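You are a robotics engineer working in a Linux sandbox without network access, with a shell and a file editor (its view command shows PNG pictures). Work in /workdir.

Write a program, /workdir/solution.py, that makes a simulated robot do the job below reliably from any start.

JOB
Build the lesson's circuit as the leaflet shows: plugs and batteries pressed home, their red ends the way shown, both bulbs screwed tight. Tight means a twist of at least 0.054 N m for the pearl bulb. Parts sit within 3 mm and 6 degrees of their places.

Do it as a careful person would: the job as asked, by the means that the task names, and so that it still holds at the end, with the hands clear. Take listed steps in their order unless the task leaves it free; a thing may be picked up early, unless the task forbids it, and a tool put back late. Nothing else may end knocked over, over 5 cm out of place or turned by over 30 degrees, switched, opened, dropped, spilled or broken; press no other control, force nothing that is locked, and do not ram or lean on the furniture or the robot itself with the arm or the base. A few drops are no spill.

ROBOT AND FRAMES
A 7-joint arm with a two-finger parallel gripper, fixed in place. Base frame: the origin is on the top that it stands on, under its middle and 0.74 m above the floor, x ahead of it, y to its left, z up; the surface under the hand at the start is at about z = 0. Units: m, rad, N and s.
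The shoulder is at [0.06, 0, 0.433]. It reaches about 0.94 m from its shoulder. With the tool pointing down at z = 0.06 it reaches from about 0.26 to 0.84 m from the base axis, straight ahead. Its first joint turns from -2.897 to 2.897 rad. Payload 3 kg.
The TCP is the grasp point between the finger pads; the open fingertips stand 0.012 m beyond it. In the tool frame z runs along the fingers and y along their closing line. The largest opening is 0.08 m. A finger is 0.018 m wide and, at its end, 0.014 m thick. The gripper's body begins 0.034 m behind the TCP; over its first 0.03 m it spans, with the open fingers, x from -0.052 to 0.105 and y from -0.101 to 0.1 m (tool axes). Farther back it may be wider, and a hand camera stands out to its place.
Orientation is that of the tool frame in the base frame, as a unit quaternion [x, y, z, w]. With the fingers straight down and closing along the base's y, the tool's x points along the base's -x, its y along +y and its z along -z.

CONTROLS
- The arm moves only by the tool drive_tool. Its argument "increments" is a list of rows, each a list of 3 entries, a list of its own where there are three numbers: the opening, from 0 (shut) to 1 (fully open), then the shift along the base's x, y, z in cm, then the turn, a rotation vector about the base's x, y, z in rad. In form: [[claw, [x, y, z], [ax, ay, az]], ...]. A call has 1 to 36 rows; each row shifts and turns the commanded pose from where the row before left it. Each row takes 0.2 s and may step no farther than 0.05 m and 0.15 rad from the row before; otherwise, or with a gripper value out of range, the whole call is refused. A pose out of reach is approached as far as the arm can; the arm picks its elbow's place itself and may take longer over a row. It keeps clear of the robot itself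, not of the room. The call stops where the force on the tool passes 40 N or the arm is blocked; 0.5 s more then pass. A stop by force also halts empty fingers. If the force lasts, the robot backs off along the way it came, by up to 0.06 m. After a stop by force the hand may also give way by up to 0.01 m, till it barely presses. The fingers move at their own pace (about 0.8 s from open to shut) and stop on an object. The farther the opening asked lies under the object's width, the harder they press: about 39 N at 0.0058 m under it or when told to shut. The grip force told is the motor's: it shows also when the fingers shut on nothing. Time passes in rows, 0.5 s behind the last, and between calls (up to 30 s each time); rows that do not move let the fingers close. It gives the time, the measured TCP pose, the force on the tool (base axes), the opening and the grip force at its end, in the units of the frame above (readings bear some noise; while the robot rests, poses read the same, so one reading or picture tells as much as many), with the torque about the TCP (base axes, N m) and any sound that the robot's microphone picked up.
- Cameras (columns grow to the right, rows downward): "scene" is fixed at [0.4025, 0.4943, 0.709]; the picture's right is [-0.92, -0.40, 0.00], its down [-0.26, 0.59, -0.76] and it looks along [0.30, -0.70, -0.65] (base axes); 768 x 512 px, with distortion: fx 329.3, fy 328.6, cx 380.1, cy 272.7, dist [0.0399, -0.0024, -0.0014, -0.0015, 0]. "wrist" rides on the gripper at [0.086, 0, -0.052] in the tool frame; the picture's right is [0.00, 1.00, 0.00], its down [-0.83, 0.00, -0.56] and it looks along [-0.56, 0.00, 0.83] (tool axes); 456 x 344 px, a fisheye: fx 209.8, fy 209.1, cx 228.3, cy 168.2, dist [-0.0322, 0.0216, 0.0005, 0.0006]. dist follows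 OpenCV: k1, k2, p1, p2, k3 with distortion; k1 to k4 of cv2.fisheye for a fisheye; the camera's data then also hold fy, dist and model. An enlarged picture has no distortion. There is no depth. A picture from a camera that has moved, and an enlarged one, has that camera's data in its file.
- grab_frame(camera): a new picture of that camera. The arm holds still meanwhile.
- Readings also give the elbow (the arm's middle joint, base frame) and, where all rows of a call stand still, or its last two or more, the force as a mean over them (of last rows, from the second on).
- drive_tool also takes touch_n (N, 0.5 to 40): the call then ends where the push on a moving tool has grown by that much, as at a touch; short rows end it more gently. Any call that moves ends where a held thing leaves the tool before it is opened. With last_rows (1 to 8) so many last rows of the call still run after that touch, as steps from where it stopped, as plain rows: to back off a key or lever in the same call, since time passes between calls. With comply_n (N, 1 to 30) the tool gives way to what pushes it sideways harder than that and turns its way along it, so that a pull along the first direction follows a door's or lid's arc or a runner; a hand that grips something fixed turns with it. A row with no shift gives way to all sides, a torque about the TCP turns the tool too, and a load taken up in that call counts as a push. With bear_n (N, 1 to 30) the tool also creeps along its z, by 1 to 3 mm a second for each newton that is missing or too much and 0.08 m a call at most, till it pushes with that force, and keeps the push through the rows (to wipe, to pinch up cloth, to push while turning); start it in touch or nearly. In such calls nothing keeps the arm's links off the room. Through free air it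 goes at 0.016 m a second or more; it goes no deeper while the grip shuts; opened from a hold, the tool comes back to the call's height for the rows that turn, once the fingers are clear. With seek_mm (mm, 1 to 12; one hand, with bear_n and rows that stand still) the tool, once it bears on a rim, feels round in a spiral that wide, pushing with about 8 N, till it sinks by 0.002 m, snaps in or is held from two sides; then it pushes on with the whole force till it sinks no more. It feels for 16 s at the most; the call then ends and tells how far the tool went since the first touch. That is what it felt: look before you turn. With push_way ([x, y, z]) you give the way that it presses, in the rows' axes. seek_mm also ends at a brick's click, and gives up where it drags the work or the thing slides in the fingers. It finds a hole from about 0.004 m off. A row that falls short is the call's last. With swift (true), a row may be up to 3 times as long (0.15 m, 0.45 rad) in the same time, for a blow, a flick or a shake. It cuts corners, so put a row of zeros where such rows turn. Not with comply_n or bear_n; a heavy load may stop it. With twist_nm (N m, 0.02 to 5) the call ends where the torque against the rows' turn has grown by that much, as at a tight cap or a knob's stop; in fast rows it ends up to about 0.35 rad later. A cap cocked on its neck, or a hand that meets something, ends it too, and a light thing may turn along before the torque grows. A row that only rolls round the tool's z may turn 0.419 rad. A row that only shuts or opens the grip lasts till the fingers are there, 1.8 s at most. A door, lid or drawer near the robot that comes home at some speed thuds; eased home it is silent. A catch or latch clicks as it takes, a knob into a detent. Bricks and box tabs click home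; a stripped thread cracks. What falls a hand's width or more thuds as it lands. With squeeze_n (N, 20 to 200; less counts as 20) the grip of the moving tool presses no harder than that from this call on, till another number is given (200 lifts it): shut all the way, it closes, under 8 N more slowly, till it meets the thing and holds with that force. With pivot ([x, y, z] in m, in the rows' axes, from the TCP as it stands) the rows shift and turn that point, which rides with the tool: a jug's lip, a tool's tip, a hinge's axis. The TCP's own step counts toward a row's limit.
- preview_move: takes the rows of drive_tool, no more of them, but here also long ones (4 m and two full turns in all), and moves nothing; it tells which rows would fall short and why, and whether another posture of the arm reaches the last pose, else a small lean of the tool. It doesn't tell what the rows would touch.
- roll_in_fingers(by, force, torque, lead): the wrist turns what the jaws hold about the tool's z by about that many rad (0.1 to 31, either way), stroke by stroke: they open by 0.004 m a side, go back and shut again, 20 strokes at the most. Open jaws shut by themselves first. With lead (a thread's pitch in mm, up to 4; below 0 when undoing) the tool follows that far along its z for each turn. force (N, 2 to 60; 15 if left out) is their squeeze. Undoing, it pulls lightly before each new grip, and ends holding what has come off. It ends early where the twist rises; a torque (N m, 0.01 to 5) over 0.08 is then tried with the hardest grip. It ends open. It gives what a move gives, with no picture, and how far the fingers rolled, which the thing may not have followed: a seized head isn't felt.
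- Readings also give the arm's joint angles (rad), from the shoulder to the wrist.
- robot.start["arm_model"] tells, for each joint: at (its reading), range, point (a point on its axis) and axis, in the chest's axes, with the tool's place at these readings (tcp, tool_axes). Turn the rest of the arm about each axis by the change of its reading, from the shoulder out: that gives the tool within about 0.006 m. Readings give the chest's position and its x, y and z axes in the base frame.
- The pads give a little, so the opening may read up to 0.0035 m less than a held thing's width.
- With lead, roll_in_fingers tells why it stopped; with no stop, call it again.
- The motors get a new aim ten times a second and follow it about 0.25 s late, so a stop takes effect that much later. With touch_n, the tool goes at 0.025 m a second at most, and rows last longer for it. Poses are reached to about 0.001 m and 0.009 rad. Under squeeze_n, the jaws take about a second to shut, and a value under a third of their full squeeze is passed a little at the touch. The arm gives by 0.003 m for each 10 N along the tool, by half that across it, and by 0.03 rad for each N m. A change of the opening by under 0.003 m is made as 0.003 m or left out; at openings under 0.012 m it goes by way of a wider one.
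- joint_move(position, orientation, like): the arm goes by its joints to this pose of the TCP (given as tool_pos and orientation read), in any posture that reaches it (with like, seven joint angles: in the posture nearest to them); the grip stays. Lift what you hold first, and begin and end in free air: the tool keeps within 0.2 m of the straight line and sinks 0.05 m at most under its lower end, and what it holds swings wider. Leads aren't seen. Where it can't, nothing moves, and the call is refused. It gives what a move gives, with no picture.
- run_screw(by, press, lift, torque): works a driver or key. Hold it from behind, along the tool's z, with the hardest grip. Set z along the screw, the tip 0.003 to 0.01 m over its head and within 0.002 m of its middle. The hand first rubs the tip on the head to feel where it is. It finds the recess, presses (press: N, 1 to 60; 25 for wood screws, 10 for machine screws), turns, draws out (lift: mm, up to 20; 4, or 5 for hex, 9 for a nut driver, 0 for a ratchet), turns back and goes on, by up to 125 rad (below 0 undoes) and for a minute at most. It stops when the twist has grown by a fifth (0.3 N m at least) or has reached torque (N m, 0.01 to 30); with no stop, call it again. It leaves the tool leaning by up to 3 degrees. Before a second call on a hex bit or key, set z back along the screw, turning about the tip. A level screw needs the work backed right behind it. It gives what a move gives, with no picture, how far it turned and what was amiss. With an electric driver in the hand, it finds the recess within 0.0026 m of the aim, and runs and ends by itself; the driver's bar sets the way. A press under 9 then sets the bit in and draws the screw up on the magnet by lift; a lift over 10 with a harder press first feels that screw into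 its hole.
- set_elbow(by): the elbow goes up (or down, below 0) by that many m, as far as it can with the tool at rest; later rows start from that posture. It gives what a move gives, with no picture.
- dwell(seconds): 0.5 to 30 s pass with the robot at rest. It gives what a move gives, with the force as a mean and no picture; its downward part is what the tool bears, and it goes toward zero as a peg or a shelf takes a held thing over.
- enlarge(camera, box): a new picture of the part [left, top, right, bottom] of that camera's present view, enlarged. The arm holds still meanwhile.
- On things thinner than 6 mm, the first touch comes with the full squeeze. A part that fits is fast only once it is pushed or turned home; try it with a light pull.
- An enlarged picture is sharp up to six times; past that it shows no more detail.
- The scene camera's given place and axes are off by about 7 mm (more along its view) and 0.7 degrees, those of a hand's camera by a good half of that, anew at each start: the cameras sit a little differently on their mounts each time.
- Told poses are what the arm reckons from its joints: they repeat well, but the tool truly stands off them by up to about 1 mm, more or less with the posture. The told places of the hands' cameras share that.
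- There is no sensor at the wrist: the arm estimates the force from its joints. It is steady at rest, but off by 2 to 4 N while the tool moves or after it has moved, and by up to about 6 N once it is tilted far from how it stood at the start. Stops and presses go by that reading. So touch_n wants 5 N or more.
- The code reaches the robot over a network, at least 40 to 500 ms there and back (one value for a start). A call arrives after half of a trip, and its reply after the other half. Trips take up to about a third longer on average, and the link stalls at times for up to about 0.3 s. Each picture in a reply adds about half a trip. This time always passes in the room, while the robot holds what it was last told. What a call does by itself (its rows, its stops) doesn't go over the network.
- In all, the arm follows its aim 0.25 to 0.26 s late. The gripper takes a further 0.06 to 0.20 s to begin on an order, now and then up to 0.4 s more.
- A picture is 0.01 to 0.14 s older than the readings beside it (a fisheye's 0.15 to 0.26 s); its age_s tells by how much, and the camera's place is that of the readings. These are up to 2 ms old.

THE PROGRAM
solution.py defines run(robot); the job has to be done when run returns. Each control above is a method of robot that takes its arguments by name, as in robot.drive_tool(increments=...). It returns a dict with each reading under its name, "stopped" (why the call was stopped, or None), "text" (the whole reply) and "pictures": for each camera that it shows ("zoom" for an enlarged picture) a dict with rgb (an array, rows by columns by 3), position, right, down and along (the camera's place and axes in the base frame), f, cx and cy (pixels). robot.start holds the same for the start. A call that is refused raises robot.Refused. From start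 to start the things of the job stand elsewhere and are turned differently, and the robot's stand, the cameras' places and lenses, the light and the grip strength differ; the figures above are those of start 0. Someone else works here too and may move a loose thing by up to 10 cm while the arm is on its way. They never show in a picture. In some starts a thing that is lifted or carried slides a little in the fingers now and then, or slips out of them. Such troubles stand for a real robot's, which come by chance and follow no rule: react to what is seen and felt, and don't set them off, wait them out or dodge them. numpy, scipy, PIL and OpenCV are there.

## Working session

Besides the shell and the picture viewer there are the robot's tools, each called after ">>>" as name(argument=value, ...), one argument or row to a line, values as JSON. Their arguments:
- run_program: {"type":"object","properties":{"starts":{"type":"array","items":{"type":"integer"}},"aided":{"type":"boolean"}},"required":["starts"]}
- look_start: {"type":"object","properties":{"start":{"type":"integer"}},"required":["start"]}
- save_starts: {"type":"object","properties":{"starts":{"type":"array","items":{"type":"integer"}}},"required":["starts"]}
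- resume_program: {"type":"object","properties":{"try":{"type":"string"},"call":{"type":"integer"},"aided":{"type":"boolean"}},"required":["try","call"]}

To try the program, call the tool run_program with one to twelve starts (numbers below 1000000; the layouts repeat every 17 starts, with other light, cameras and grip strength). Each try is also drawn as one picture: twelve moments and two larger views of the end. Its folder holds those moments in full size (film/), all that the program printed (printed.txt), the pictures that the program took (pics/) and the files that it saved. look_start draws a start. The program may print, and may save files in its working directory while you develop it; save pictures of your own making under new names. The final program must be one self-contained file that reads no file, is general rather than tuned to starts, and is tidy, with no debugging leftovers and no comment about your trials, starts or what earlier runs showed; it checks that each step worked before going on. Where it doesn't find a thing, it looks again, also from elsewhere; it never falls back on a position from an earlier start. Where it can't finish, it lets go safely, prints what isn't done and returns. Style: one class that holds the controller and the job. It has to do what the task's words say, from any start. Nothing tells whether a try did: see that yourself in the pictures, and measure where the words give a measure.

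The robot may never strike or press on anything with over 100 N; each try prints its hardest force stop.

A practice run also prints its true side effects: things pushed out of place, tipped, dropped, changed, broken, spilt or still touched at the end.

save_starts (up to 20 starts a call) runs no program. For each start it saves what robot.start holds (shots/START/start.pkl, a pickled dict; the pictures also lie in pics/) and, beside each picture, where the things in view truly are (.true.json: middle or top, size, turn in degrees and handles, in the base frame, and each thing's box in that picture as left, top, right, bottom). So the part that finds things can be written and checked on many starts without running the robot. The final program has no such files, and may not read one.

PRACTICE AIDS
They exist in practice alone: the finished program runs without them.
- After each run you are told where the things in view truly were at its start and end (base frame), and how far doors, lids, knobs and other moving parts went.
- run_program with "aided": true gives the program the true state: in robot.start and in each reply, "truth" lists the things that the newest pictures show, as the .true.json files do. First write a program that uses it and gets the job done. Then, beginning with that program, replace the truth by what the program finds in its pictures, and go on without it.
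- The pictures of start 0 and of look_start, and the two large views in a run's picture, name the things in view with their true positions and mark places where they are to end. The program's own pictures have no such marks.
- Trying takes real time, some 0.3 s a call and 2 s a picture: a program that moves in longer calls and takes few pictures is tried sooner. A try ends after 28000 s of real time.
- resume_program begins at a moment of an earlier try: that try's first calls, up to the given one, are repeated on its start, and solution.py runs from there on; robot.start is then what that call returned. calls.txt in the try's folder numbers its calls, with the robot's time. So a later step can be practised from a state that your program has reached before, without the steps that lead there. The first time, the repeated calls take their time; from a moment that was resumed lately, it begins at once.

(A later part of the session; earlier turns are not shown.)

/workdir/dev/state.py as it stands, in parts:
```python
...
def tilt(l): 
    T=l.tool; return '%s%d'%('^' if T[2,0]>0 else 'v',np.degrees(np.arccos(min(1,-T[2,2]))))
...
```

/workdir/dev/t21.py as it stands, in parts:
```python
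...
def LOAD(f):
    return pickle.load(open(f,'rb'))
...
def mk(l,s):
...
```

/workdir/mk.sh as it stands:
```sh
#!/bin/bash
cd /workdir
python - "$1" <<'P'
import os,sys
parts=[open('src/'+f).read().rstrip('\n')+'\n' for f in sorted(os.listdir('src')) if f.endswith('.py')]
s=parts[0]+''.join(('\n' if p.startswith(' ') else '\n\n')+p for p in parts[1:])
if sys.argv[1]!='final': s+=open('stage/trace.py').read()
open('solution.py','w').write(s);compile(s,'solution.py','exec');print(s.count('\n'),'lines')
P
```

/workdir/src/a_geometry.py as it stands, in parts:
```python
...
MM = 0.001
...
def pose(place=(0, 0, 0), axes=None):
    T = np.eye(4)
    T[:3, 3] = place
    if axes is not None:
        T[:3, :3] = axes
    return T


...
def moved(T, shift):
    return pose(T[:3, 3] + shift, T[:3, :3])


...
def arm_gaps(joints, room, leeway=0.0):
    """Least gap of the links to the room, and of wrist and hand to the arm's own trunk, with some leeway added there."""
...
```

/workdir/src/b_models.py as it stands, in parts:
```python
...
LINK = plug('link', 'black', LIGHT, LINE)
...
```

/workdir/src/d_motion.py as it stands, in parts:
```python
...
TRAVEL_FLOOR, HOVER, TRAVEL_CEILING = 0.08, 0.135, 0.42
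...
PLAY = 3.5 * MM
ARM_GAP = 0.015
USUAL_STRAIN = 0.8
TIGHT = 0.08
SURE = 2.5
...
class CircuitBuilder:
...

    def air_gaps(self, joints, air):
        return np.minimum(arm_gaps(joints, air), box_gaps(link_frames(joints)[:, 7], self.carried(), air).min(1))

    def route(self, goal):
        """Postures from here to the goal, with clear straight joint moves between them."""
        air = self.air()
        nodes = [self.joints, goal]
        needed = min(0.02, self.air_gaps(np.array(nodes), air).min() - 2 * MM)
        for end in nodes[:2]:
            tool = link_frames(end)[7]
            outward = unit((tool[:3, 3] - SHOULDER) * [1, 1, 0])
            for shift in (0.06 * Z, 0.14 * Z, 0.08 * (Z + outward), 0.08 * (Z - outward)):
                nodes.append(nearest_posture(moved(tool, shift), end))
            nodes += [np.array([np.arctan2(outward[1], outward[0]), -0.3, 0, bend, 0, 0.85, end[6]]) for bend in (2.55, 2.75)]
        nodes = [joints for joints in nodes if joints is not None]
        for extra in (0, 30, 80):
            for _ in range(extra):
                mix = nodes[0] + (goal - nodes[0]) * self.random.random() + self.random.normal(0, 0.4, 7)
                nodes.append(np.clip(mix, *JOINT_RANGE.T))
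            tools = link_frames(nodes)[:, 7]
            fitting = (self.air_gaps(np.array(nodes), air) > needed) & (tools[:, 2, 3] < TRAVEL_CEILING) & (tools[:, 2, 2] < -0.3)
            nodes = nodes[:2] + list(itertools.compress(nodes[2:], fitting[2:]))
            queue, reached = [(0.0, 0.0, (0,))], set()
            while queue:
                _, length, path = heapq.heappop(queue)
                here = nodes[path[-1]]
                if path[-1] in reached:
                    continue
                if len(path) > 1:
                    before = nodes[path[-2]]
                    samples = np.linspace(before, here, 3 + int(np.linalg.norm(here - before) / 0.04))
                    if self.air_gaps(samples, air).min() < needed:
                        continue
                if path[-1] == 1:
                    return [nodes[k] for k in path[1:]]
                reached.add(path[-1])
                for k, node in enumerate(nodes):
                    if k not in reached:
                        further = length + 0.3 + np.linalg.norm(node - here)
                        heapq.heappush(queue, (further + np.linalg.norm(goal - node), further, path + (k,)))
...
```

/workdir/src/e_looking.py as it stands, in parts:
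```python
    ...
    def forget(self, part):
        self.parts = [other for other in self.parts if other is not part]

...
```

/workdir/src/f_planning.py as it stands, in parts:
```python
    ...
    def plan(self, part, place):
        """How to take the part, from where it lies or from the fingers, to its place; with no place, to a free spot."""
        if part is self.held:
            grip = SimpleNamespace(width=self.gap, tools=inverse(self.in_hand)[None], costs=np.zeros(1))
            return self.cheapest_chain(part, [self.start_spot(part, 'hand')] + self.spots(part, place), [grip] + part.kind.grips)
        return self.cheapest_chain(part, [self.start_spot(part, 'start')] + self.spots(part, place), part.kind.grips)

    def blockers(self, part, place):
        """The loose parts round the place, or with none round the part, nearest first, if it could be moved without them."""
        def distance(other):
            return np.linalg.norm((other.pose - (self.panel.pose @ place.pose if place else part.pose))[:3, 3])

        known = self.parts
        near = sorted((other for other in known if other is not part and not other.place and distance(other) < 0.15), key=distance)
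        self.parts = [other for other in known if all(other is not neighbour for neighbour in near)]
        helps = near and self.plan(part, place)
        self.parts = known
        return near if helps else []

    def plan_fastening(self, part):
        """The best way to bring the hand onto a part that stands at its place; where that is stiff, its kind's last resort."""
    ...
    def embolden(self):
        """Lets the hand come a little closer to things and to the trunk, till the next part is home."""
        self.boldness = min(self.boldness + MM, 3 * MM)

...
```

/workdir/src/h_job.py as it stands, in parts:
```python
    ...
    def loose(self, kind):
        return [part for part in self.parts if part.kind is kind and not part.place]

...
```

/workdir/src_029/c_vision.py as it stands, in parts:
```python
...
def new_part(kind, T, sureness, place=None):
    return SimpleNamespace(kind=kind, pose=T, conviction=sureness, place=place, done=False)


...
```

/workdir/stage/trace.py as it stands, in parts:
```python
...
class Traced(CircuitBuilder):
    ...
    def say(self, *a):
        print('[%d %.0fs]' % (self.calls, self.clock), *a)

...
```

```bash
cd /workdir; python - <<'E'
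def sub(f,a,b,n=1):
    s=open('src/'+f).read(); assert s.count(a)==n,(f,a,s.count(a)); open('src/'+f,'w').write(s.replace(a,b))
sub('d_motion.py','''    def air_gaps(self, joints, air):
        return np.minimum(arm_gaps(joints, air), box_gaps''','''    def air_gaps(self, joints, air, leeway=0.0):
        return np.minimum(arm_gaps(joints, air, leeway), box_gaps''')
sub('d_motion.py','''        needed = min(0.02, self.air_gaps(np.array(nodes), air).min() - 2 * MM)
''','''        leeway = 4 * BOLDEST * (self.air_gaps(np.array(nodes), air).min() < ARM_GAP)
        needed = min(0.02, self.air_gaps(np.array(nodes), air, leeway).min() - 2 * MM)
''')
sub('d_motion.py','''            fitting = (self.air_gaps(np.array(nodes), air) > needed) & (tools[:, 2, 3] < TRAVEL_CEILING) & (tools[:, 2, 2] < -0.3)
''','''            fitting = self.air_gaps(np.array(nodes), air, leeway) > needed
            fitting &= (tools[:, 2, 3] < TRAVEL_CEILING) & (tools[:, 2, 2] < -0.3)
''')
sub('d_motion.py','self.air_gaps(samples, air).min()','self.air_gaps(samples, air, leeway).min()')
sub('d_motion.py','ARM_GAP = 0.015\n','ARM_GAP = 0.015\nBOLDEST = 3 * MM  # How much of its margin the hand may give up where nothing else helps; to the trunk, four times that.\n')
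sub('f_planning.py','min(self.boldness + MM, 3 * MM)','min(self.boldness + MM, BOLDEST)')
sub('f_planning.py','''        near = sorted((other for other in known if other is not part and not other.place and distance(other) < 0.15), key=distance)
''','''        near = [other for other in sorted(known, key=distance) if other is not part and not other.place and distance(other) < 0.15]
''' if False else '''        near = [other for other in known if other is not part and not other.place and distance(other) < 0.15]
''')
sub('f_planning.py','return near if helps else []','return sorted(near, key=distance) if helps else []')
E
./mk.sh final; cd dev; python names.py; export OMP_NUM_THREADS=1
cat > t44d.py <<'E'
from t44 import *
part=b.loose(LINK)[0]
for bold in (0,1,2,3):
    b.boldness=bold*MM; t=time.time(); p=b.plan(part,pl); print(bold,say(p),'%.1fs'%(time.time()-t))
    if p:
        for k in (1,): 
            try: print('  route',len(b.route(p[1][-1].way.joints)))
            except Setback as e: print(e)
    q=new_part(LINK,moved(T,7*MM*Z),5); q.place=pl; b.parts.append(q)
    for st in (False,True):
        pl.stiff=st; t=time.time()
        try: l=b.plan_fastening(q); print('   fasten',st,tilt(l),l.width,l.last_resort,round(l.cost,1),'%.1fs'%(time.time()-t))
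        except Setback as e: print(e)
    b.forget(q); pl.stiff=False
# every place, on several layouts
for s in (31,33,35,36,40,47):
    L=LOAD(f'/workdir/runs/029_start{s}/log.pkl'); b=mk(L[-1],s); b.gap=.08; out=[]
    allp=list(b.parts)
    for i,pl in enumerate(b.places[:11]):
        b.parts=[p for p in allp if p.place is None or any(p.place is x for x in b.places[:i])]
        q=new_part(pl.kind,moved(b.panel.pose@pl.pose,7*MM*Z),5); q.place=pl; b.parts.append(q)
        try: l=b.plan_fastening(q); out.append(f"{'TOP' if l.last_resort else 'w%.0f'%(l.width*1000)}{tilt(l)}:{l.cost:.1f}")
        except Setback as e: out.append('NONE'); b.boldness=0
    print(s,*out)
E
python t44d.py
```

```text
1963 lines
undefined set()
unused {None, '__init__', '_', 'run'}
self missing set() set unused set()
long []
905 None [203.74  10.35  35.98] 0.14411062938911082 origin [265.36 100.54] [293.25  95.8 ] ['link', 'bulb', 'bulb', 'battery', 'battery']
yaw -96.13178903531724 -91.65660810077941
0 17.2 w54v0 pav0 w54^49 rav39 w54^39 en^39 11.1s
  route 1
   fasten False ^44 0.017 True 11.3 1.5s
   fasten True ^44 0.017 True 11.3 0.6s
1 16.7 w54v0 pav0 w54^49 rav39 w54^39 en^39 10.8s
  route 1
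   fasten False ^34 0.054 False 7.8 1.5s
   fasten True ^44 0.017 True 11.0 0.6s
2 16.2 w54v0 pav0 w54^49 rav39 w54v4 env4 10.5s
  route 1
   fasten False ^34 0.054 False 6.5 1.4s
   fasten True ^44 0.017 True 10.8 0.7s
3 15.1 w54v0 pav0 w54^49 rav39 w54^0 ho^0 9.4s
  route 1
   fasten False ^0 0.054 False 4.1 1.5s
   fasten True ^0 0.017 True 8.7 0.6s
31 w22v9:1.7 w22v0:0.9 w54v0:0.4 w54^4:0.8 w54v0:1.2 w54v0:0.6 w54^4:1.2 w54v4:1.6 w54^4:0.8 w54v4:1.5 w54v9:3.4
33 TOP^0:4.1 TOP^0:4.1 w54^0:0.3 w54^0:0.5 w54^5:0.6 w54^0:0.3 w54^0:0.6 w54^10:1.0 w54^0:0.3 w54^0:0.7 w54^4:1.3
35 TOPv0:4.1 TOPv0:4.3 w54v0:0.3 w54^4:0.7 w54^9:1.0 w54v0:0.4 w54^4:1.0 w54^4:1.3 w54v0:0.6 w54^4:1.3 w54v0:1.8
36 TOP^0:4.1 TOP^0:4.7 w54^0:0.3 w54^0:0.6 w54v4:1.2 w54^0:0.3 w54^5:0.9 w54^4:1.5 w54^0:0.4 w54^4:1.1 w54v0:2.6
40 w22v0:0.6 w22^0:0.8 w54v0:0.2 w54v0:0.5 w54v0:1.0 w54v0:0.3 w54v0:0.7 w54^5:1.3 w54v0:0.3 w54^5:1.1 w54^14:2.3
47 TOP^0:4.1 TOP^0:4.2 w54^0:0.2 w54^0:0.6 w54^5:0.8 w54^0:0.3 w54^5:0.9 w54^4:1.2 w54^0:0.5 w54^4:1.2 w54^4:1.6
```

```bash
cd /workdir; ./mk.sh
```

```text
2130 lines
```

>>> run_program(
  starts=[34,37,41,43,46,48,49,50,52,55,59,61],
)

```text
start 34: the program ran to its end; ended at 1524 s after 773 calls; force stops 0; side effects: none; picture: runs/030_start34/film.png
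truly, at the start (base frame, m): circuit panel middle [0.369, -0.079, 0.021], turned -136.0 degrees; push switch plug middle [0.561, 0.066, 0.029], turned -135.0 degrees; fuse plug middle [0.581, 0.177, 0.025], turned -135.0 degrees; link plug middle [0.472, 0.156, 0.025], turned -135.0 degrees; white lamp plug middle [0.216, -0.279, 0.03], turned -135.0 degrees; yellow lamp plug middle [0.127, -0.189, 0.03], turned -135.0 degrees; resistor plug middle [0.674, 0.21, 0.011], turned -176.0 degrees; diode plug middle [0.516, 0.112, 0.03], turned -135.0 degrees; link plug middle [0.608, 0.283, 0.011], turned -141.0 degrees; resistor plug middle [0.752, 0.145, 0.011], turned -66.0 degrees; buzzer plug middle [0.171, -0.233, 0.028], turned -135.0 degrees; link plug middle [0.671, 0.087, 0.025], turned -135.0 degrees; pearl bulb middle [0.006, -0.298, 0.007], turned -22.0 degrees; pearl bulb middle [0.067, -0.368, 0.007], turned -140.0 degrees; battery middle [0.151, -0.344, 0.029], turned -135.0 degrees; battery middle [0.228, -0.356, 0.029], turned -135.0 degrees
truly, at the end (base frame, m): circuit panel middle [0.369, -0.08, 0.021], turned -136.0 degrees; push switch plug middle [0.507, -0.067, 0.033], turned -136.0 degrees; fuse plug middle [0.351, -0.217, 0.029], turned 44.0 degrees; link plug middle [0.285, -0.12, 0.03], turned -136.0 degrees; white lamp plug middle [0.389, -0.101, 0.034], turned 44.0 degrees; yellow lamp plug middle [0.326, -0.162, 0.034], turned -136.0 degrees; resistor plug middle [0.372, 0.044, 0.029], turned 44.0 degrees; diode plug middle [0.349, -0.059, 0.035], turned -136.0 degrees; link plug middle [0.245, -0.078, 0.029], turned -136.0 degrees; resistor plug middle [0.412, 0.002, 0.029], turned 44.0 degrees; buzzer plug middle [0.309,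 -0.017, 0.033], turned -136.0 degrees; link plug middle [0.452, -0.04, 0.029], turned 44.0 degrees; pearl bulb middle [0.389, -0.101, 0.062], turned 149.0 degrees; pearl bulb middle [0.326, -0.161, 0.062], turned 8.0 degrees; battery middle [0.405, -0.166, 0.038], turned -136.0 degrees; battery middle [0.454, -0.119, 0.038], turned -137.0 degrees
Trying again: the resistor was not caught.
END calls 773 pics 129 clock 1524 cpu 236 open 0

start 37: the program ran to its end; ended at 1723 s after 908 calls; force stops 0; side effects: none; picture: runs/030_start37/film.png
truly, at the start (base frame, m): circuit panel middle [0.302, 0.199, 0.021], turned -96.0 degrees; push switch plug middle [0.335, 0.634, 0.011], turned -171.0 degrees; fuse plug middle [0.286, 0.536, 0.025], turned -90.0 degrees; link plug middle [0.196, 0.627, 0.011], turned -92.0 degrees; white lamp plug middle [0.323, -0.244, 0.011], turned -94.0 degrees; yellow lamp plug middle [0.223, -0.044, 0.03], turned -90.0 degrees; resistor plug middle [0.26, 0.611, 0.011], turned 170.0 degrees; diode plug middle [0.286, 0.444, 0.03], turned -90.0 degrees; link plug middle [0.184, 0.492, 0.024], turned 90.0 degrees; resistor plug middle [0.413, 0.444, 0.025], turned -90.0 degrees; buzzer plug middle [0.286, -0.044, 0.028], turned -90.0 degrees; link plug middle [0.545, 0.558, 0.011], turned 107.0 degrees; pearl bulb middle [0.468, -0.051, 0.007], turned 5.0 degrees; pearl bulb middle [0.184, -0.203, 0.007], turned -164.0 degrees; battery middle [0.35, -0.136, 0.029], turned -90.0 degrees; battery middle [0.413, -0.09, 0.029], turned -90.0 degrees
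truly, at the end (base frame, m): circuit panel middle [0.302, 0.199, 0.021], turned -96.0 degrees; push switch plug middle [0.4, 0.298, 0.033], turned -96.0 degrees; fuse plug middle [0.377, 0.083, 0.029], turned 84.0 degrees; link plug middle [0.206, 0.122, 0.029], turned -96.0 degrees; white lamp plug middle [0.331, 0.196, 0.035], turned -96.0 degrees; yellow lamp plug middle [0.321, 0.109, 0.034], turned -96.0 degrees; resistor plug middle [0.225, 0.296, 0.029], turned -96.0 degrees; diode plug middle [0.273, 0.202, 0.034], turned -96.0 degrees; link plug middle [0.34, 0.284, 0.029], turned 84.0 degrees; resistor plug middle [0.283, 0.29, 0.029], turned -96.0 degrees; buzzer plug middle [0.215, 0.209, 0.033], turned -96.0 degrees; link plug middle [0.264, 0.115, 0.029], turned -96.0 degrees; pearl bulb middle [0.331, 0.196, 0.063], turned 73.0 degrees; pearl bulb middle [0.321, 0.109, 0.062], turned 160.0 degrees; battery middle [0.385, 0.156, 0.038], turned -96.0 degrees; battery middle [0.392, 0.224, 0.038], turned -96.0 degrees
END calls 908 pics 157 clock 1723 cpu 335 open 0

start 41: the program ran to its end; ended at 1848 s after 942 calls; force stops 0; side effects: none; picture: runs/030_start41/film.png
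truly, at the start (base frame, m): circuit panel middle [0.31, 0.206, 0.021], turned -92.0 degrees; push switch plug middle [0.351, 0.442, 0.029], turned -89.0 degrees; fuse plug middle [0.49, 0.438, 0.011], turned -66.0 degrees; link plug middle [0.329, 0.622, 0.011], turned 2.0 degrees; white lamp plug middle [0.243, -0.285, 0.011], turned -22.0 degrees; yellow lamp plug middle [0.235, -0.025, 0.03], turned -102.0 degrees; resistor plug middle [0.206, 0.634, 0.011], turned -158.0 degrees; diode plug middle [0.287, 0.441, 0.03], turned -89.0 degrees; link plug middle [0.349, 0.534, 0.025], turned -89.0 degrees; resistor plug middle [0.414, 0.443, 0.025], turned -89.0 degrees; buzzer plug middle [0.296, -0.038, 0.028], turned -102.0 degrees; link plug middle [0.437, 0.627, 0.011], turned 177.0 degrees; pearl bulb middle [0.185, -0.217, 0.007], turned 131.0 degrees; pearl bulb middle [0.348, -0.226, 0.007], turned -125.0 degrees; battery middle [0.34, -0.142, 0.029], turned -102.0 degrees; battery middle [0.411, -0.11, 0.029], turned -102.0 degrees
truly, at the end (base frame, m): circuit panel middle [0.31, 0.206, 0.021], turned -92.0 degrees; push switch plug middle [0.4, 0.312, 0.034], turned -92.0 degrees; fuse plug middle [0.394, 0.096, 0.03], turned -92.0 degrees; link plug middle [0.279, 0.119, 0.029], turned -92.0 degrees; white lamp plug middle [0.339, 0.205, 0.034], turned 88.0 degrees; yellow lamp plug middle [0.337, 0.117, 0.034], turned -92.0 degrees; resistor plug middle [0.226, 0.297, 0.029], turned -92.0 degrees; diode plug middle [0.281, 0.207, 0.035], turned -92.0 degrees; link plug middle [0.342, 0.293, 0.029], turned -92.0 degrees; resistor plug middle [0.284, 0.295, 0.029], turned 88.0 degrees; buzzer plug middle [0.223, 0.209, 0.032], turned -92.0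 degrees; link plug middle [0.221, 0.12, 0.029], turned -92.0 degrees; pearl bulb middle [0.337, 0.117, 0.062], turned 102.0 degrees; pearl bulb middle [0.339, 0.205, 0.062], turned -142.0 degrees; battery middle [0.396, 0.17, 0.038], turned -91.0 degrees; battery middle [0.398, 0.238, 0.038], turned -91.0 degrees
Trying again: the fuse was not caught.
END calls 942 pics 165 clock 1847 cpu 362 open 0

start 43: the program ran to its end; ended at 1761 s after 920 calls; force stops 0; side effects: none; picture: runs/030_start43/film.png
truly, at the start (base frame, m): circuit panel middle [0.294, 0.257, 0.021], turned -88.0 degrees; push switch plug middle [0.3, 0.494, 0.029], turned -90.0 degrees; fuse plug middle [0.332, 0.695, 0.011], turned 1.0 degrees; link plug middle [0.173, 0.494, 0.025], turned -90.0 degrees; white lamp plug middle [0.3, 0.006, 0.03], turned -90.0 degrees; yellow lamp plug middle [0.173, 0.006, 0.03], turned -90.0 degrees; resistor plug middle [0.247, 0.682, 0.011], turned -136.0 degrees; diode plug middle [0.236, 0.494, 0.03], turned -90.0 degrees; link plug middle [0.169, 0.694, 0.018], turned -1.0 degrees; resistor plug middle [0.363, 0.494, 0.025], turned -90.0 degrees; buzzer plug middle [0.149, -0.186, 0.011], turned -91.0 degrees; link plug middle [0.462, 0.589, 0.011], turned 130.0 degrees; pearl bulb middle [0.391, -0.168, 0.007], turned -92.0 degrees; pearl bulb middle [0.274, -0.162, 0.007], turned -79.0 degrees; battery middle [0.3, -0.086, 0.029], turned -90.0 degrees; battery middle [0.363, -0.04, 0.029], turned -90.0 degrees
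truly, at the end (base frame, m): circuit panel middle [0.294, 0.257, 0.021], turned -88.0 degrees; push switch plug middle [0.377, 0.368, 0.033], turned -88.0 degrees; fuse plug middle [0.385, 0.152, 0.029], turned 92.0 degrees; link plug middle [0.32, 0.346, 0.029], turned -88.0 degrees; white lamp plug middle [0.323, 0.257, 0.034], turned 92.0 degrees; yellow lamp plug middle [0.327, 0.17, 0.035], turned 92.0 degrees; resistor plug middle [0.204, 0.341, 0.029], turned 92.0 degrees; diode plug middle [0.265, 0.256, 0.034], turned -88.0 degrees; link plug middle [0.211, 0.165, 0.029], turned -88.0 degrees; resistor plug middle [0.262, 0.343, 0.029], turned 92.0 degrees; buzzer plug middle [0.207, 0.253, 0.032], turned -88.0 degrees; link plug middle [0.269, 0.167, 0.029], turned -88.0 degrees; pearl bulb middle [0.323, 0.257, 0.062], turned 147.0 degrees; pearl bulb middle [0.327, 0.17, 0.063], turned 46.0 degrees; battery middle [0.383, 0.226, 0.038], turned -88.0 degrees; battery middle [0.38, 0.294, 0.038], turned -88.0 degrees
END calls 920 pics 155 clock 1760 cpu 362 open 0

start 46: the program ran to its end; ended at 1884 s after 967 calls; force stops 0; side effects: none; picture: runs/030_start46/film.png
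truly, at the start (base frame, m): circuit panel middle [0.288, 0.249, 0.021], turned -86.0 degrees; push switch plug middle [0.3, 0.494, 0.029], turned -90.0 degrees; fuse plug middle [0.307, 0.699, 0.011], turned -3.0 degrees; link plug middle [0.444, 0.49, 0.011], turned -100.0 degrees; white lamp plug middle [0.301, -0.013, 0.03], turned -94.0 degrees; yellow lamp plug middle [0.175, -0.004, 0.03], turned -94.0 degrees; resistor plug middle [0.144, 0.682, 0.011], turned -162.0 degrees; diode plug middle [0.215, 0.669, 0.011], turned 175.0 degrees; link plug middle [0.3, 0.586, 0.025], turned -90.0 degrees; resistor plug middle [0.363, 0.494, 0.025], turned -90.0 degrees; buzzer plug middle [0.158, -0.199, 0.011], turned 10.0 degrees; link plug middle [0.39, 0.673, 0.011], turned -32.0 degrees; pearl bulb middle [0.315, -0.174, 0.007], turned -6.0 degrees; pearl bulb middle [0.231, -0.1, 0.027], turned 176.0 degrees; battery middle [0.295, -0.104, 0.029], turned -94.0 degrees; battery middle [0.361, -0.063, 0.029], turned -94.0 degrees
truly, at the end (base frame, m): circuit panel middle [0.288, 0.249, 0.021], turned -86.0 degrees; push switch plug middle [0.366, 0.363, 0.033], turned 94.0 degrees; fuse plug middle [0.383, 0.147, 0.029], turned -86.0 degrees; link plug middle [0.208, 0.154, 0.029], turned 94.0 degrees; white lamp plug middle [0.317, 0.251, 0.034], turned 94.0 degrees; yellow lamp plug middle [0.323, 0.163, 0.034], turned 94.0 degrees; resistor plug middle [0.194, 0.33, 0.029], turned 94.0 degrees; diode plug middle [0.259, 0.247, 0.034], turned -86.0 degrees; link plug middle [0.31, 0.339, 0.029], turned -86.0 degrees; resistor plug middle [0.252, 0.334, 0.029], turned -86.0 degrees; buzzer plug middle [0.201, 0.242, 0.032], turned -86.0 degrees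; link plug middle [0.266, 0.159, 0.029], turned 94.0 degrees; pearl bulb middle [0.323, 0.163, 0.062], turned 86.0 degrees; pearl bulb middle [0.317, 0.251, 0.062], turned 91.0 degrees; battery middle [0.377, 0.221, 0.038], turned -86.0 degrees; battery middle [0.372, 0.289, 0.037], turned -85.0 degrees
END calls 967 pics 166 clock 1883 cpu 292 open 0

start 48: the program ran to its end; ended at 5023 s after 2102 calls; force stops 1, the hardest at 56 N; side effects: none; picture: runs/030_start48/film.png
truly, at the start (base frame, m): circuit panel middle [0.364, -0.08, 0.021], turned -140.0 degrees; push switch plug middle [0.561, 0.066, 0.029], turned -135.0 degrees; fuse plug middle [0.619, 0.284, 0.011], turned -50.0 degrees; link plug middle [0.472, 0.156, 0.025], turned -135.0 degrees; white lamp plug middle [0.04, -0.393, 0.011], turned -52.0 degrees; yellow lamp plug middle [0.127, -0.189, 0.03], turned -135.0 degrees; resistor plug middle [0.537, 0.221, 0.025], turned -135.0 degrees; diode plug middle [0.516, 0.112, 0.03], turned -135.0 degrees; link plug middle [0.749, 0.145, 0.011], turned 125.0 degrees; resistor plug middle [0.606, 0.022, 0.025], turned -135.0 degrees; buzzer plug middle [0.171, -0.233, 0.028], turned -135.0 degrees; link plug middle [0.668, 0.204, 0.011], turned -171.0 degrees; pearl bulb middle [0.014, -0.31, 0.007], turned -165.0 degrees; pearl bulb middle [0.017, -0.331, 0.007], turned 100.0 degrees; battery middle [0.151, -0.344, 0.029], turned -135.0 degrees; battery middle [0.228, -0.356, 0.029], turned -135.0 degrees
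truly, at the end (base frame, m): circuit panel middle [0.363, -0.08, 0.021], turned -140.0 degrees; push switch plug middle [0.502, -0.078, 0.033], turned -140.0 degrees; fuse plug middle [0.336, -0.216, 0.029], turned -140.0 degrees; link plug middle [0.45, -0.046, 0.029], turned -140.0 degrees; white lamp plug middle [0.382, -0.103, 0.034], turned -140.0 degrees; yellow lamp plug middle [0.315, -0.159, 0.034], turned -140.0 degrees; resistor plug middle [0.412, -0.001, 0.029], turned 40.0 degrees; diode plug middle [0.345, -0.058, 0.034], turned -140.0 degrees; link plug middle [0.277, -0.115, 0.029], turned -140.0 degrees; resistor plug middle [0.375, 0.043, 0.029], turned -140.0 degrees; buzzer plug middle [0.307, -0.014, 0.032], turned -140.0 degrees; link plug middle [0.24, -0.07, 0.029], turned -140.0 degrees; pearl bulb middle [0.315, -0.159, 0.062], turned 58.0 degrees; pearl bulb middle [0.382, -0.103, 0.062], turned 71.0 degrees; battery middle [0.445, -0.125, 0.038], turned -140.0 degrees; circuit leaflet middle [0.532, -0.285, 0.133], turned -133.0 degrees
Trying again: the battery slipped out of the fingers.
Trying again: a part was not found.
Trying again: a part was not found.
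Giving up: the work makes no headway.
Not done: the battery of step 6.
END calls 2102 pics 501 clock 5023 cpu 1973 open 1

start 49: the program ran to its end; ended at 1777 s after 875 calls; force stops 0; side effects: none; picture: runs/030_start49/film.png
truly, at the start (base frame, m): circuit panel middle [0.373, -0.073, 0.021], turned -135.0 degrees; push switch plug middle [0.561, 0.066, 0.029], turned -135.0 degrees; fuse plug middle [0.581, 0.177, 0.025], turned -135.0 degrees; link plug middle [0.472, 0.156, 0.025], turned -135.0 degrees; white lamp plug middle [0.216, -0.279, 0.03], turned -135.0 degrees; yellow lamp plug middle [0.127, -0.189, 0.03], turned -135.0 degrees; resistor plug middle [0.652, 0.239, 0.011], turned 85.0 degrees; diode plug middle [0.516, 0.112, 0.03], turned -135.0 degrees; link plug middle [0.626, 0.132, 0.025], turned -135.0 degrees; resistor plug middle [0.72, 0.161, 0.011], turned 134.0 degrees; buzzer plug middle [0.127, -0.457, 0.011], turned 166.0 degrees; link plug middle [0.689, -0.014, 0.011], turned -162.0 degrees; pearl bulb middle [0.009, -0.293, 0.007], turned 74.0 degrees; pearl bulb middle [0.082, -0.365, 0.007], turned 39.0 degrees; battery middle [0.151, -0.344, 0.029], turned -135.0 degrees; battery middle [0.228, -0.356, 0.029], turned -135.0 degrees
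truly, at the end (base frame, m): circuit panel middle [0.373, -0.073, 0.021], turned -136.0 degrees; push switch plug middle [0.511, -0.059, 0.033], turned -136.0 degrees; fuse plug middle [0.357, -0.211, 0.029], turned 44.0 degrees; link plug middle [0.289, -0.114, 0.029], turned -136.0 degrees; white lamp plug middle [0.393, -0.094, 0.034], turned -136.0 degrees; yellow lamp plug middle [0.33, -0.155, 0.034], turned -136.0 degrees; resistor plug middle [0.375, 0.051, 0.029], turned 44.0 degrees; diode plug middle [0.352, -0.052, 0.034], turned -136.0 degrees; link plug middle [0.456, -0.032, 0.029], turned -136.0 degrees; resistor plug middle [0.415, 0.01, 0.029], turned 44.0 degrees; buzzer plug middle [0.312, -0.011, 0.032], turned -136.0 degrees; link plug middle [0.249, -0.072, 0.029], turned 44.0 degrees; pearl bulb middle [0.393, -0.094, 0.062], turned 147.0 degrees; pearl bulb middle [0.33, -0.155, 0.062], turned 36.0 degrees; battery middle [0.409, -0.159, 0.038], turned -136.0 degrees; battery middle [0.458, -0.111, 0.038], turned -136.0 degrees
Trying again: the battery slipped out of the fingers.
END calls 875 pics 155 clock 1777 cpu 319 open 0

start 50: the program ran to its end; ended at 1572 s after 921 calls; force stops 0; side effects: none; picture: runs/030_start50/film.png
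truly, at the start (base frame, m): circuit panel middle [0.338, 0.292, 0.021], turned -92.0 degrees; push switch plug middle [0.343, 0.541, 0.029], turned -89.0 degrees; fuse plug middle [0.493, 0.601, 0.011], turned 104.0 degrees; link plug middle [0.285, 0.718, 0.011], turned 162.0 degrees; white lamp plug middle [0.35, 0.056, 0.03], turned -90.0 degrees; yellow lamp plug middle [0.223, 0.056, 0.03], turned -90.0 degrees; resistor plug middle [0.214, 0.708, 0.011], turned -8.0 degrees; diode plug middle [0.279, 0.54, 0.03], turned -89.0 degrees; link plug middle [0.423, 0.728, 0.011], turned -177.0 degrees; resistor plug middle [0.406, 0.542, 0.025], turned -89.0 degrees; buzzer plug middle [0.328, -0.135, 0.011], turned 31.0 degrees; link plug middle [0.405, 0.634, 0.025], turned -89.0 degrees; pearl bulb middle [0.219, -0.14, 0.007], turned 58.0 degrees; pearl bulb middle [0.286, -0.036, 0.027], turned 180.0 degrees; battery middle [0.35, -0.036, 0.029], turned -90.0 degrees; battery middle [0.413, 0.01, 0.029], turned -90.0 degrees
truly, at the end (base frame, m): circuit panel middle [0.337, 0.292, 0.021], turned -92.0 degrees; push switch plug middle [0.427, 0.398, 0.033], turned -92.0 degrees; fuse plug middle [0.421, 0.182, 0.029], turned 88.0 degrees; link plug middle [0.306, 0.205, 0.029], turned 88.0 degrees; white lamp plug middle [0.366, 0.292, 0.034], turned -92.0 degrees; yellow lamp plug middle [0.364, 0.204, 0.034], turned -92.0 degrees; resistor plug middle [0.253, 0.383, 0.029], turned 88.0 degrees; diode plug middle [0.308, 0.293, 0.034], turned -92.0 degrees; link plug middle [0.248, 0.207, 0.029], turned -92.0 degrees; resistor plug middle [0.311, 0.381, 0.029], turned 88.0 degrees; buzzer plug middle [0.25, 0.295, 0.033], turned -92.0 degrees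; link plug middle [0.369, 0.38, 0.029], turned -92.0 degrees; pearl bulb middle [0.364, 0.204, 0.062], turned 102.0 degrees; pearl bulb middle [0.366, 0.292, 0.062], turned -145.0 degrees; battery middle [0.425, 0.324, 0.039], turned -93.0 degrees; battery middle [0.424, 0.256, 0.037], turned -91.0 degrees
Trying again: the battery is not at home.
END calls 921 pics 162 clock 1572 cpu 237 open 0

start 52: the program ran to its end; ended at 1421 s after 814 calls; force stops 0; side effects: none; picture: runs/030_start52/film.png
truly, at the start (base frame, m): circuit panel middle [0.334, 0.199, 0.021], turned -93.0 degrees; push switch plug middle [0.35, 0.444, 0.029], turned -90.0 degrees; fuse plug middle [0.444, 0.606, 0.011], turned 143.0 degrees; link plug middle [0.202, 0.643, 0.011], turned -74.0 degrees; white lamp plug middle [0.348, -0.049, 0.03], turned -91.0 degrees; yellow lamp plug middle [0.221, -0.048, 0.03], turned -91.0 degrees; resistor plug middle [0.314, 0.635, 0.011], turned 23.0 degrees; diode plug middle [0.286, 0.444, 0.03], turned -90.0 degrees; link plug middle [0.35, 0.536, 0.025], turned -90.0 degrees; resistor plug middle [0.413, 0.444, 0.025], turned -90.0 degrees; buzzer plug middle [0.284, -0.049, 0.028], turned -91.0 degrees; link plug middle [0.413, 0.536, 0.025], turned -90.0 degrees; pearl bulb middle [0.284, -0.234, 0.007], turned -84.0 degrees; pearl bulb middle [0.381, -0.223, 0.007], turned 166.0 degrees; battery middle [0.347, -0.141, 0.029], turned -91.0 degrees; battery middle [0.411, -0.096, 0.029], turned -91.0 degrees
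truly, at the end (base frame, m): circuit panel middle [0.334, 0.199, 0.021], turned -93.0 degrees; push switch plug middle [0.427, 0.303, 0.033], turned -93.0 degrees; fuse plug middle [0.415, 0.087, 0.029], turned 87.0 degrees; link plug middle [0.243, 0.116, 0.029], turned -93.0 degrees; white lamp plug middle [0.363, 0.197, 0.035], turned 87.0 degrees; yellow lamp plug middle [0.359, 0.11, 0.036], turned -93.0 degrees; resistor plug middle [0.252, 0.292, 0.029], turned 87.0 degrees; diode plug middle [0.305, 0.201, 0.034], turned -93.0 degrees; link plug middle [0.368, 0.286, 0.029], turned -93.0 degrees; resistor plug middle [0.31, 0.289, 0.029], turned -93.0 degrees; buzzer plug middle [0.247, 0.204, 0.032], turned -93.0 degrees; link plug middle [0.301, 0.113, 0.029], turned -93.0 degrees; pearl bulb middle [0.363, 0.197, 0.062], turned 99.0 degrees; pearl bulb middle [0.359, 0.11, 0.063], turned 53.0 degrees; battery middle [0.419, 0.161, 0.038], turned -93.0 degrees; battery middle [0.423, 0.229, 0.038], turned -93.0 degrees
Trying again: the link did not snap in.
END calls 814 pics 136 clock 1421 cpu 222 open 0

start 55: the program ran to its end; ended at 1631 s after 830 calls; force stops 0; side effects: none; picture: runs/030_start55/film.png
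truly, at the start (base frame, m): circuit panel middle [0.32, 0.098, 0.021], turned -91.0 degrees; push switch plug middle [0.349, 0.337, 0.029], turned -92.0 degrees; fuse plug middle [0.294, 0.529, 0.011], turned -169.0 degrees; link plug middle [0.547, 0.517, 0.011], turned 92.0 degrees; white lamp plug middle [0.399, -0.333, 0.011], turned -166.0 degrees; yellow lamp plug middle [0.223, -0.144, 0.03], turned -90.0 degrees; resistor plug middle [0.212, 0.524, 0.011], turned 153.0 degrees; diode plug middle [0.285, 0.338, 0.03], turned -92.0 degrees; link plug middle [0.351, 0.429, 0.025], turned -92.0 degrees; resistor plug middle [0.412, 0.335, 0.025], turned -92.0 degrees; buzzer plug middle [0.286, -0.144, 0.028], turned -90.0 degrees; link plug middle [0.452, 0.533, 0.011], turned 25.0 degrees; pearl bulb middle [0.162, -0.334, 0.007], turned 163.0 degrees; pearl bulb middle [0.262, -0.329, 0.007], turned -146.0 degrees; battery middle [0.35, -0.236, 0.029], turned -90.0 degrees; battery middle [0.413, -0.19, 0.029], turned -90.0 degrees
truly, at the end (base frame, m): circuit panel middle [0.32, 0.098, 0.021], turned -91.0 degrees; push switch plug middle [0.409, 0.204, 0.033], turned 89.0 degrees; fuse plug middle [0.405, -0.012, 0.029], turned -91.0 degrees; link plug middle [0.231, 0.012, 0.029], turned -91.0 degrees; white lamp plug middle [0.349, 0.097, 0.036], turned -91.0 degrees; yellow lamp plug middle [0.347, 0.009, 0.034], turned 89.0 degrees; resistor plug middle [0.235, 0.188, 0.029], turned -91.0 degrees; diode plug middle [0.291, 0.098, 0.034], turned -91.0 degrees; link plug middle [0.351, 0.185, 0.029], turned 89.0 degrees; resistor plug middle [0.293, 0.186, 0.029], turned 89.0 degrees; buzzer plug middle [0.233, 0.1, 0.033], turned -91.0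 degrees; link plug middle [0.289, 0.01, 0.029], turned -91.0 degrees; pearl bulb middle [0.347, 0.01, 0.062], turned 52.0 degrees; pearl bulb middle [0.349, 0.097, 0.063], turned 146.0 degrees; battery middle [0.408, 0.13, 0.038], turned -91.0 degrees; battery middle [0.407, 0.062, 0.038], turned -91.0 degrees
END calls 830 pics 143 clock 1631 cpu 233 open 0

start 59: the program ran to its end; ended at 2052 s after 1003 calls; force stops 0; side effects: none; picture: runs/030_start59/film.png
truly, at the start (base frame, m): circuit panel middle [0.434, 0.006, 0.021], turned -135.0 degrees; push switch plug middle [0.632, 0.137, 0.029], turned -135.0 degrees; fuse plug middle [0.729, 0.299, 0.011], turned -37.0 degrees; link plug middle [0.678, 0.379, 0.011], turned -111.0 degrees; white lamp plug middle [0.287, -0.208, 0.03], turned -135.0 degrees; yellow lamp plug middle [0.197, -0.118, 0.03], turned -135.0 degrees; resistor plug middle [0.607, 0.292, 0.025], turned -135.0 degrees; diode plug middle [0.587, 0.182, 0.03], turned -135.0 degrees; link plug middle [0.697, 0.202, 0.025], turned -135.0 degrees; resistor plug middle [0.677, 0.093, 0.025], turned -135.0 degrees; buzzer plug middle [0.047, -0.222, 0.011], turned 106.0 degrees; link plug middle [0.811, 0.224, 0.011], turned 82.0 degrees; pearl bulb middle [0.21, -0.38, 0.007], turned -153.0 degrees; pearl bulb middle [0.158, -0.318, 0.007], turned -143.0 degrees; battery middle [0.222, -0.273, 0.029], turned -135.0 degrees; battery middle [0.299, -0.285, 0.029], turned -135.0 degrees
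truly, at the end (base frame, m): circuit panel middle [0.434, 0.006, 0.021], turned -135.0 degrees; push switch plug middle [0.571, 0.019, 0.034], turned 45.0 degrees; fuse plug middle [0.418, -0.132, 0.029], turned -135.0 degrees; link plug middle [0.35, -0.035, 0.029], turned 45.0 degrees; white lamp plug middle [0.454, -0.015, 0.034], turned 45.0 degrees; yellow lamp plug middle [0.391, -0.077, 0.035], turned -135.0 degrees; resistor plug middle [0.476, 0.088, 0.029], turned -135.0 degrees; diode plug middle [0.413, 0.026, 0.034], turned -135.0 degrees; link plug middle [0.517, 0.047, 0.029], turned -135.0 degrees; resistor plug middle [0.435, 0.129, 0.029], turned 45.0 degrees; buzzer plug middle [0.373, 0.068, 0.032], turned -135.0 degrees; link plug middle [0.31, 0.006, 0.029], turned -135.0 degrees; pearl bulb middle [0.454, -0.015, 0.062], turned 67.0 degrees; pearl bulb middle [0.391, -0.077, 0.062], turned 156.0 degrees; battery middle [0.519, -0.032, 0.038], turned -135.0 degrees; battery middle [0.47, -0.08, 0.038], turned -135.0 degrees
Trying again: the link slipped out of the fingers.
Trying again: the buzzer slipped out of the fingers.
END calls 1003 pics 180 clock 2052 cpu 410 open 0

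start 61: the program ran to its end; ended at 2567 s after 1361 calls; force stops 1, the hardest at 46 N; side effects: none; picture: runs/030_start61/film.png
truly, at the start (base frame, m): circuit panel middle [0.264, 0.101, 0.021], turned -96.0 degrees; push switch plug middle [0.3, 0.344, 0.029], turned -90.0 degrees; fuse plug middle [0.228, 0.534, 0.011], turned -85.0 degrees; link plug middle [0.153, 0.533, 0.011], turned 3.0 degrees; white lamp plug middle [0.3, -0.144, 0.03], turned -90.0 degrees; yellow lamp plug middle [0.173, -0.144, 0.03], turned -90.0 degrees; resistor plug middle [0.173, 0.436, 0.025], turned -90.0 degrees; diode plug middle [0.236, 0.344, 0.03], turned -90.0 degrees; link plug middle [0.294, 0.53, 0.011], turned 178.0 degrees; resistor plug middle [0.363, 0.344, 0.025], turned -90.0 degrees; buzzer plug middle [0.236, -0.144, 0.028], turned -90.0 degrees; link plug middle [0.386, 0.533, 0.011], turned -21.0 degrees; pearl bulb middle [0.308, -0.299, 0.007], turned 95.0 degrees; battery middle [0.3, -0.236, 0.029], turned -90.0 degrees; battery middle [0.363, -0.19, 0.029], turned -90.0 degrees; circuit leaflet middle [0.524, 0.104, 0.133], turned -91.0 degrees
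truly, at the end (base frame, m): circuit panel middle [0.296, 0.097, 0.021], turned -92.0 degrees; push switch plug middle [0.387, 0.202, 0.033], turned -92.0 degrees; fuse plug middle [0.38, -0.014, 0.029], turned 88.0 degrees; link plug middle [0.264, 0.009, 0.03], turned 88.0 degrees; white lamp plug middle [0.325, 0.096, 0.034], turned -92.0 degrees; yellow lamp plug middle [0.322, 0.008, 0.035], turned -92.0 degrees; resistor plug middle [0.27, 0.186, 0.029], turned -92.0 degrees; diode plug middle [0.267, 0.097, 0.034], turned -92.0 degrees; link plug middle [0.206, 0.012, 0.029], turned 88.0 degrees; resistor plug middle [0.212, 0.187, 0.03], turned -92.0 degrees; buzzer plug middle [0.209, 0.099, 0.033], turned -92.0 degrees; link plug middle [0.328, 0.184, 0.029], turned 88.0 degrees; pearl bulb middle [0.325, 0.096, 0.062], turned 40.0 degrees; pearl bulb middle [0.322, 0.008, 0.063], turned 91.0 degrees; battery middle [0.384, 0.128, 0.038], turned -92.0 degrees; battery middle [0.382, 0.06, 0.038], turned -92.0 degrees
Trying again: the link did not let the fingers past.
Trying again: the link did not let the fingers past.
END calls 1361 pics 228 clock 2566 cpu 511 open 0
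```

```bash
cd /workdir/runs; grep -n "slipped" -B14 -A22 030_start48/trace.txt | cut -c1-190; grep -n "passed its" 030_start48/trace.txt 030_start61/trace.txt | cut -c1-200
```

```text
235-[752 1498s] PICK battery w14 ^0 at [ 227.8 -356.9   37.6] arm 0.2 
236-[756 1504s]    confirm agree 0.58 n 72 moved [-0.5 -0.7 -0.   0.5 -0.6 -6.6]
237-[758 1508s]    lower left 0.1 F [ 1.3 -2.  -0.5]
238-[762 1513s]    held agree 0.72 gap 12.8 change [ 2.   0.5 -0.8  0.5 25.4 -0.8]
239-[762 1513s] PUT home v4 at [ 444.5 -125.3   44.8] arm 0.3
240-[766 1519s]    held agree 0.79 gap 12.8 change [ 0.5  0.3 -0.3  0.   3.2  0.3]
241-[767 1519s]    board agree 0.86 n 125 moved [ 0.2 -0.9  0.2  0.2 -0.1 -4.1]
242-[770 1524s]    lower left 2.0 F [ 1.5 -0.7  6.8]
243-[773 1526s]       drive_tool z 45.8 F [-2.  -1.2 10.3] gap 12.7 None []  snap 
244-[774 1527s]    push True steps 3 peak 14 above home 1.0
245-[776 1531s] PICK battery w14 ^0 at [ 150.7 -344.8   37.5] arm 0.3 
246-[781 1538s]    confirm agree 0.57 n 71 moved [ 0.5 -0.1 -0.   1.1 -1.1 -3.9]
247-[783 1542s]    lower left 0.5 F [-1.3  0.   2.2]
248-[785 1545s]       drive_tool z 134.5 F [-0.3 -0.6  0.6] gap 0.0 stopped in row 7: the held thing left the tool; the commanded pose is  []  thud 
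249:Trying again: the battery slipped out of the fingers.
250-[788 1549s]    refind False agree 0.92 [ 0.6 -1.1 -0.1 -0.1 -0.1  2.1]
251-[791 1552s] chart [333.2  63.5]
252-[798 1562s] inspect [ 97.2 165.5] [] lead 1.27
253-[805 1577s] inspect [ 77.2 165.5] [] lead 0.82
254-[811 1588s] inspect [117.2 165.5] [] lead 0.75
255-[815 1598s] chart [340.   0.]
256-[818 1602s] chart [380. 200.]
257-[825 1613s] inspect [232. 326.] [] lead 0.96
258-[833 1629s] inspect [304. 166.] [] lead 0.63
259-[840 1645s] inspect [250. 328.] [] lead 0.51
260-[847 1664s] chart [580.   0.]
261-[850 1668s] chart [ 360. -220.]
262-[857 1680s] inspect [ 502. -446.] [] lead 1.15
263-[864 1695s] inspect [ 488. -420.] [] lead 1.06
264-[878 1723s] inspect [ 478. -448.] [('link', [-279.4, -63.2, 9.6], [-0.0, 0.0, -1.0], 1.6)] lead 1.05
265-[885 1738s] inspect [ 498. -404.] [] lead 0.96
266-[892 1752s] inspect [ 472. -430.] [] lead 0.87
267-[899 1767s] inspect [ 506. -428.] [] lead 0.86
268-[906 1782s] inspect [ 460. -450.] [] lead 0.80
269-[910 1794s] chart [  0. -50.]
270-[919 1810s] inspect [ 52. 132.] [] lead 1.19
271-[925 1822s] inspect [ 34. 130.] [] lead 1.09
030_start48/trace.txt:67:[298 566s]       drive_tool z 45.9 F [-2.1  1.4  2.6] gap 53.3 stopped in row 1: the force on the tool passed its limit at 56 N (the  []  snap 
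030_start61/trace.txt:44:[330 611s]       drive_tool z 58.3 F [0.9 0.1 0.1] gap 24.1 stopped in row 1: the force on the tool passed its limit at 46 N (the  []  snap 
```

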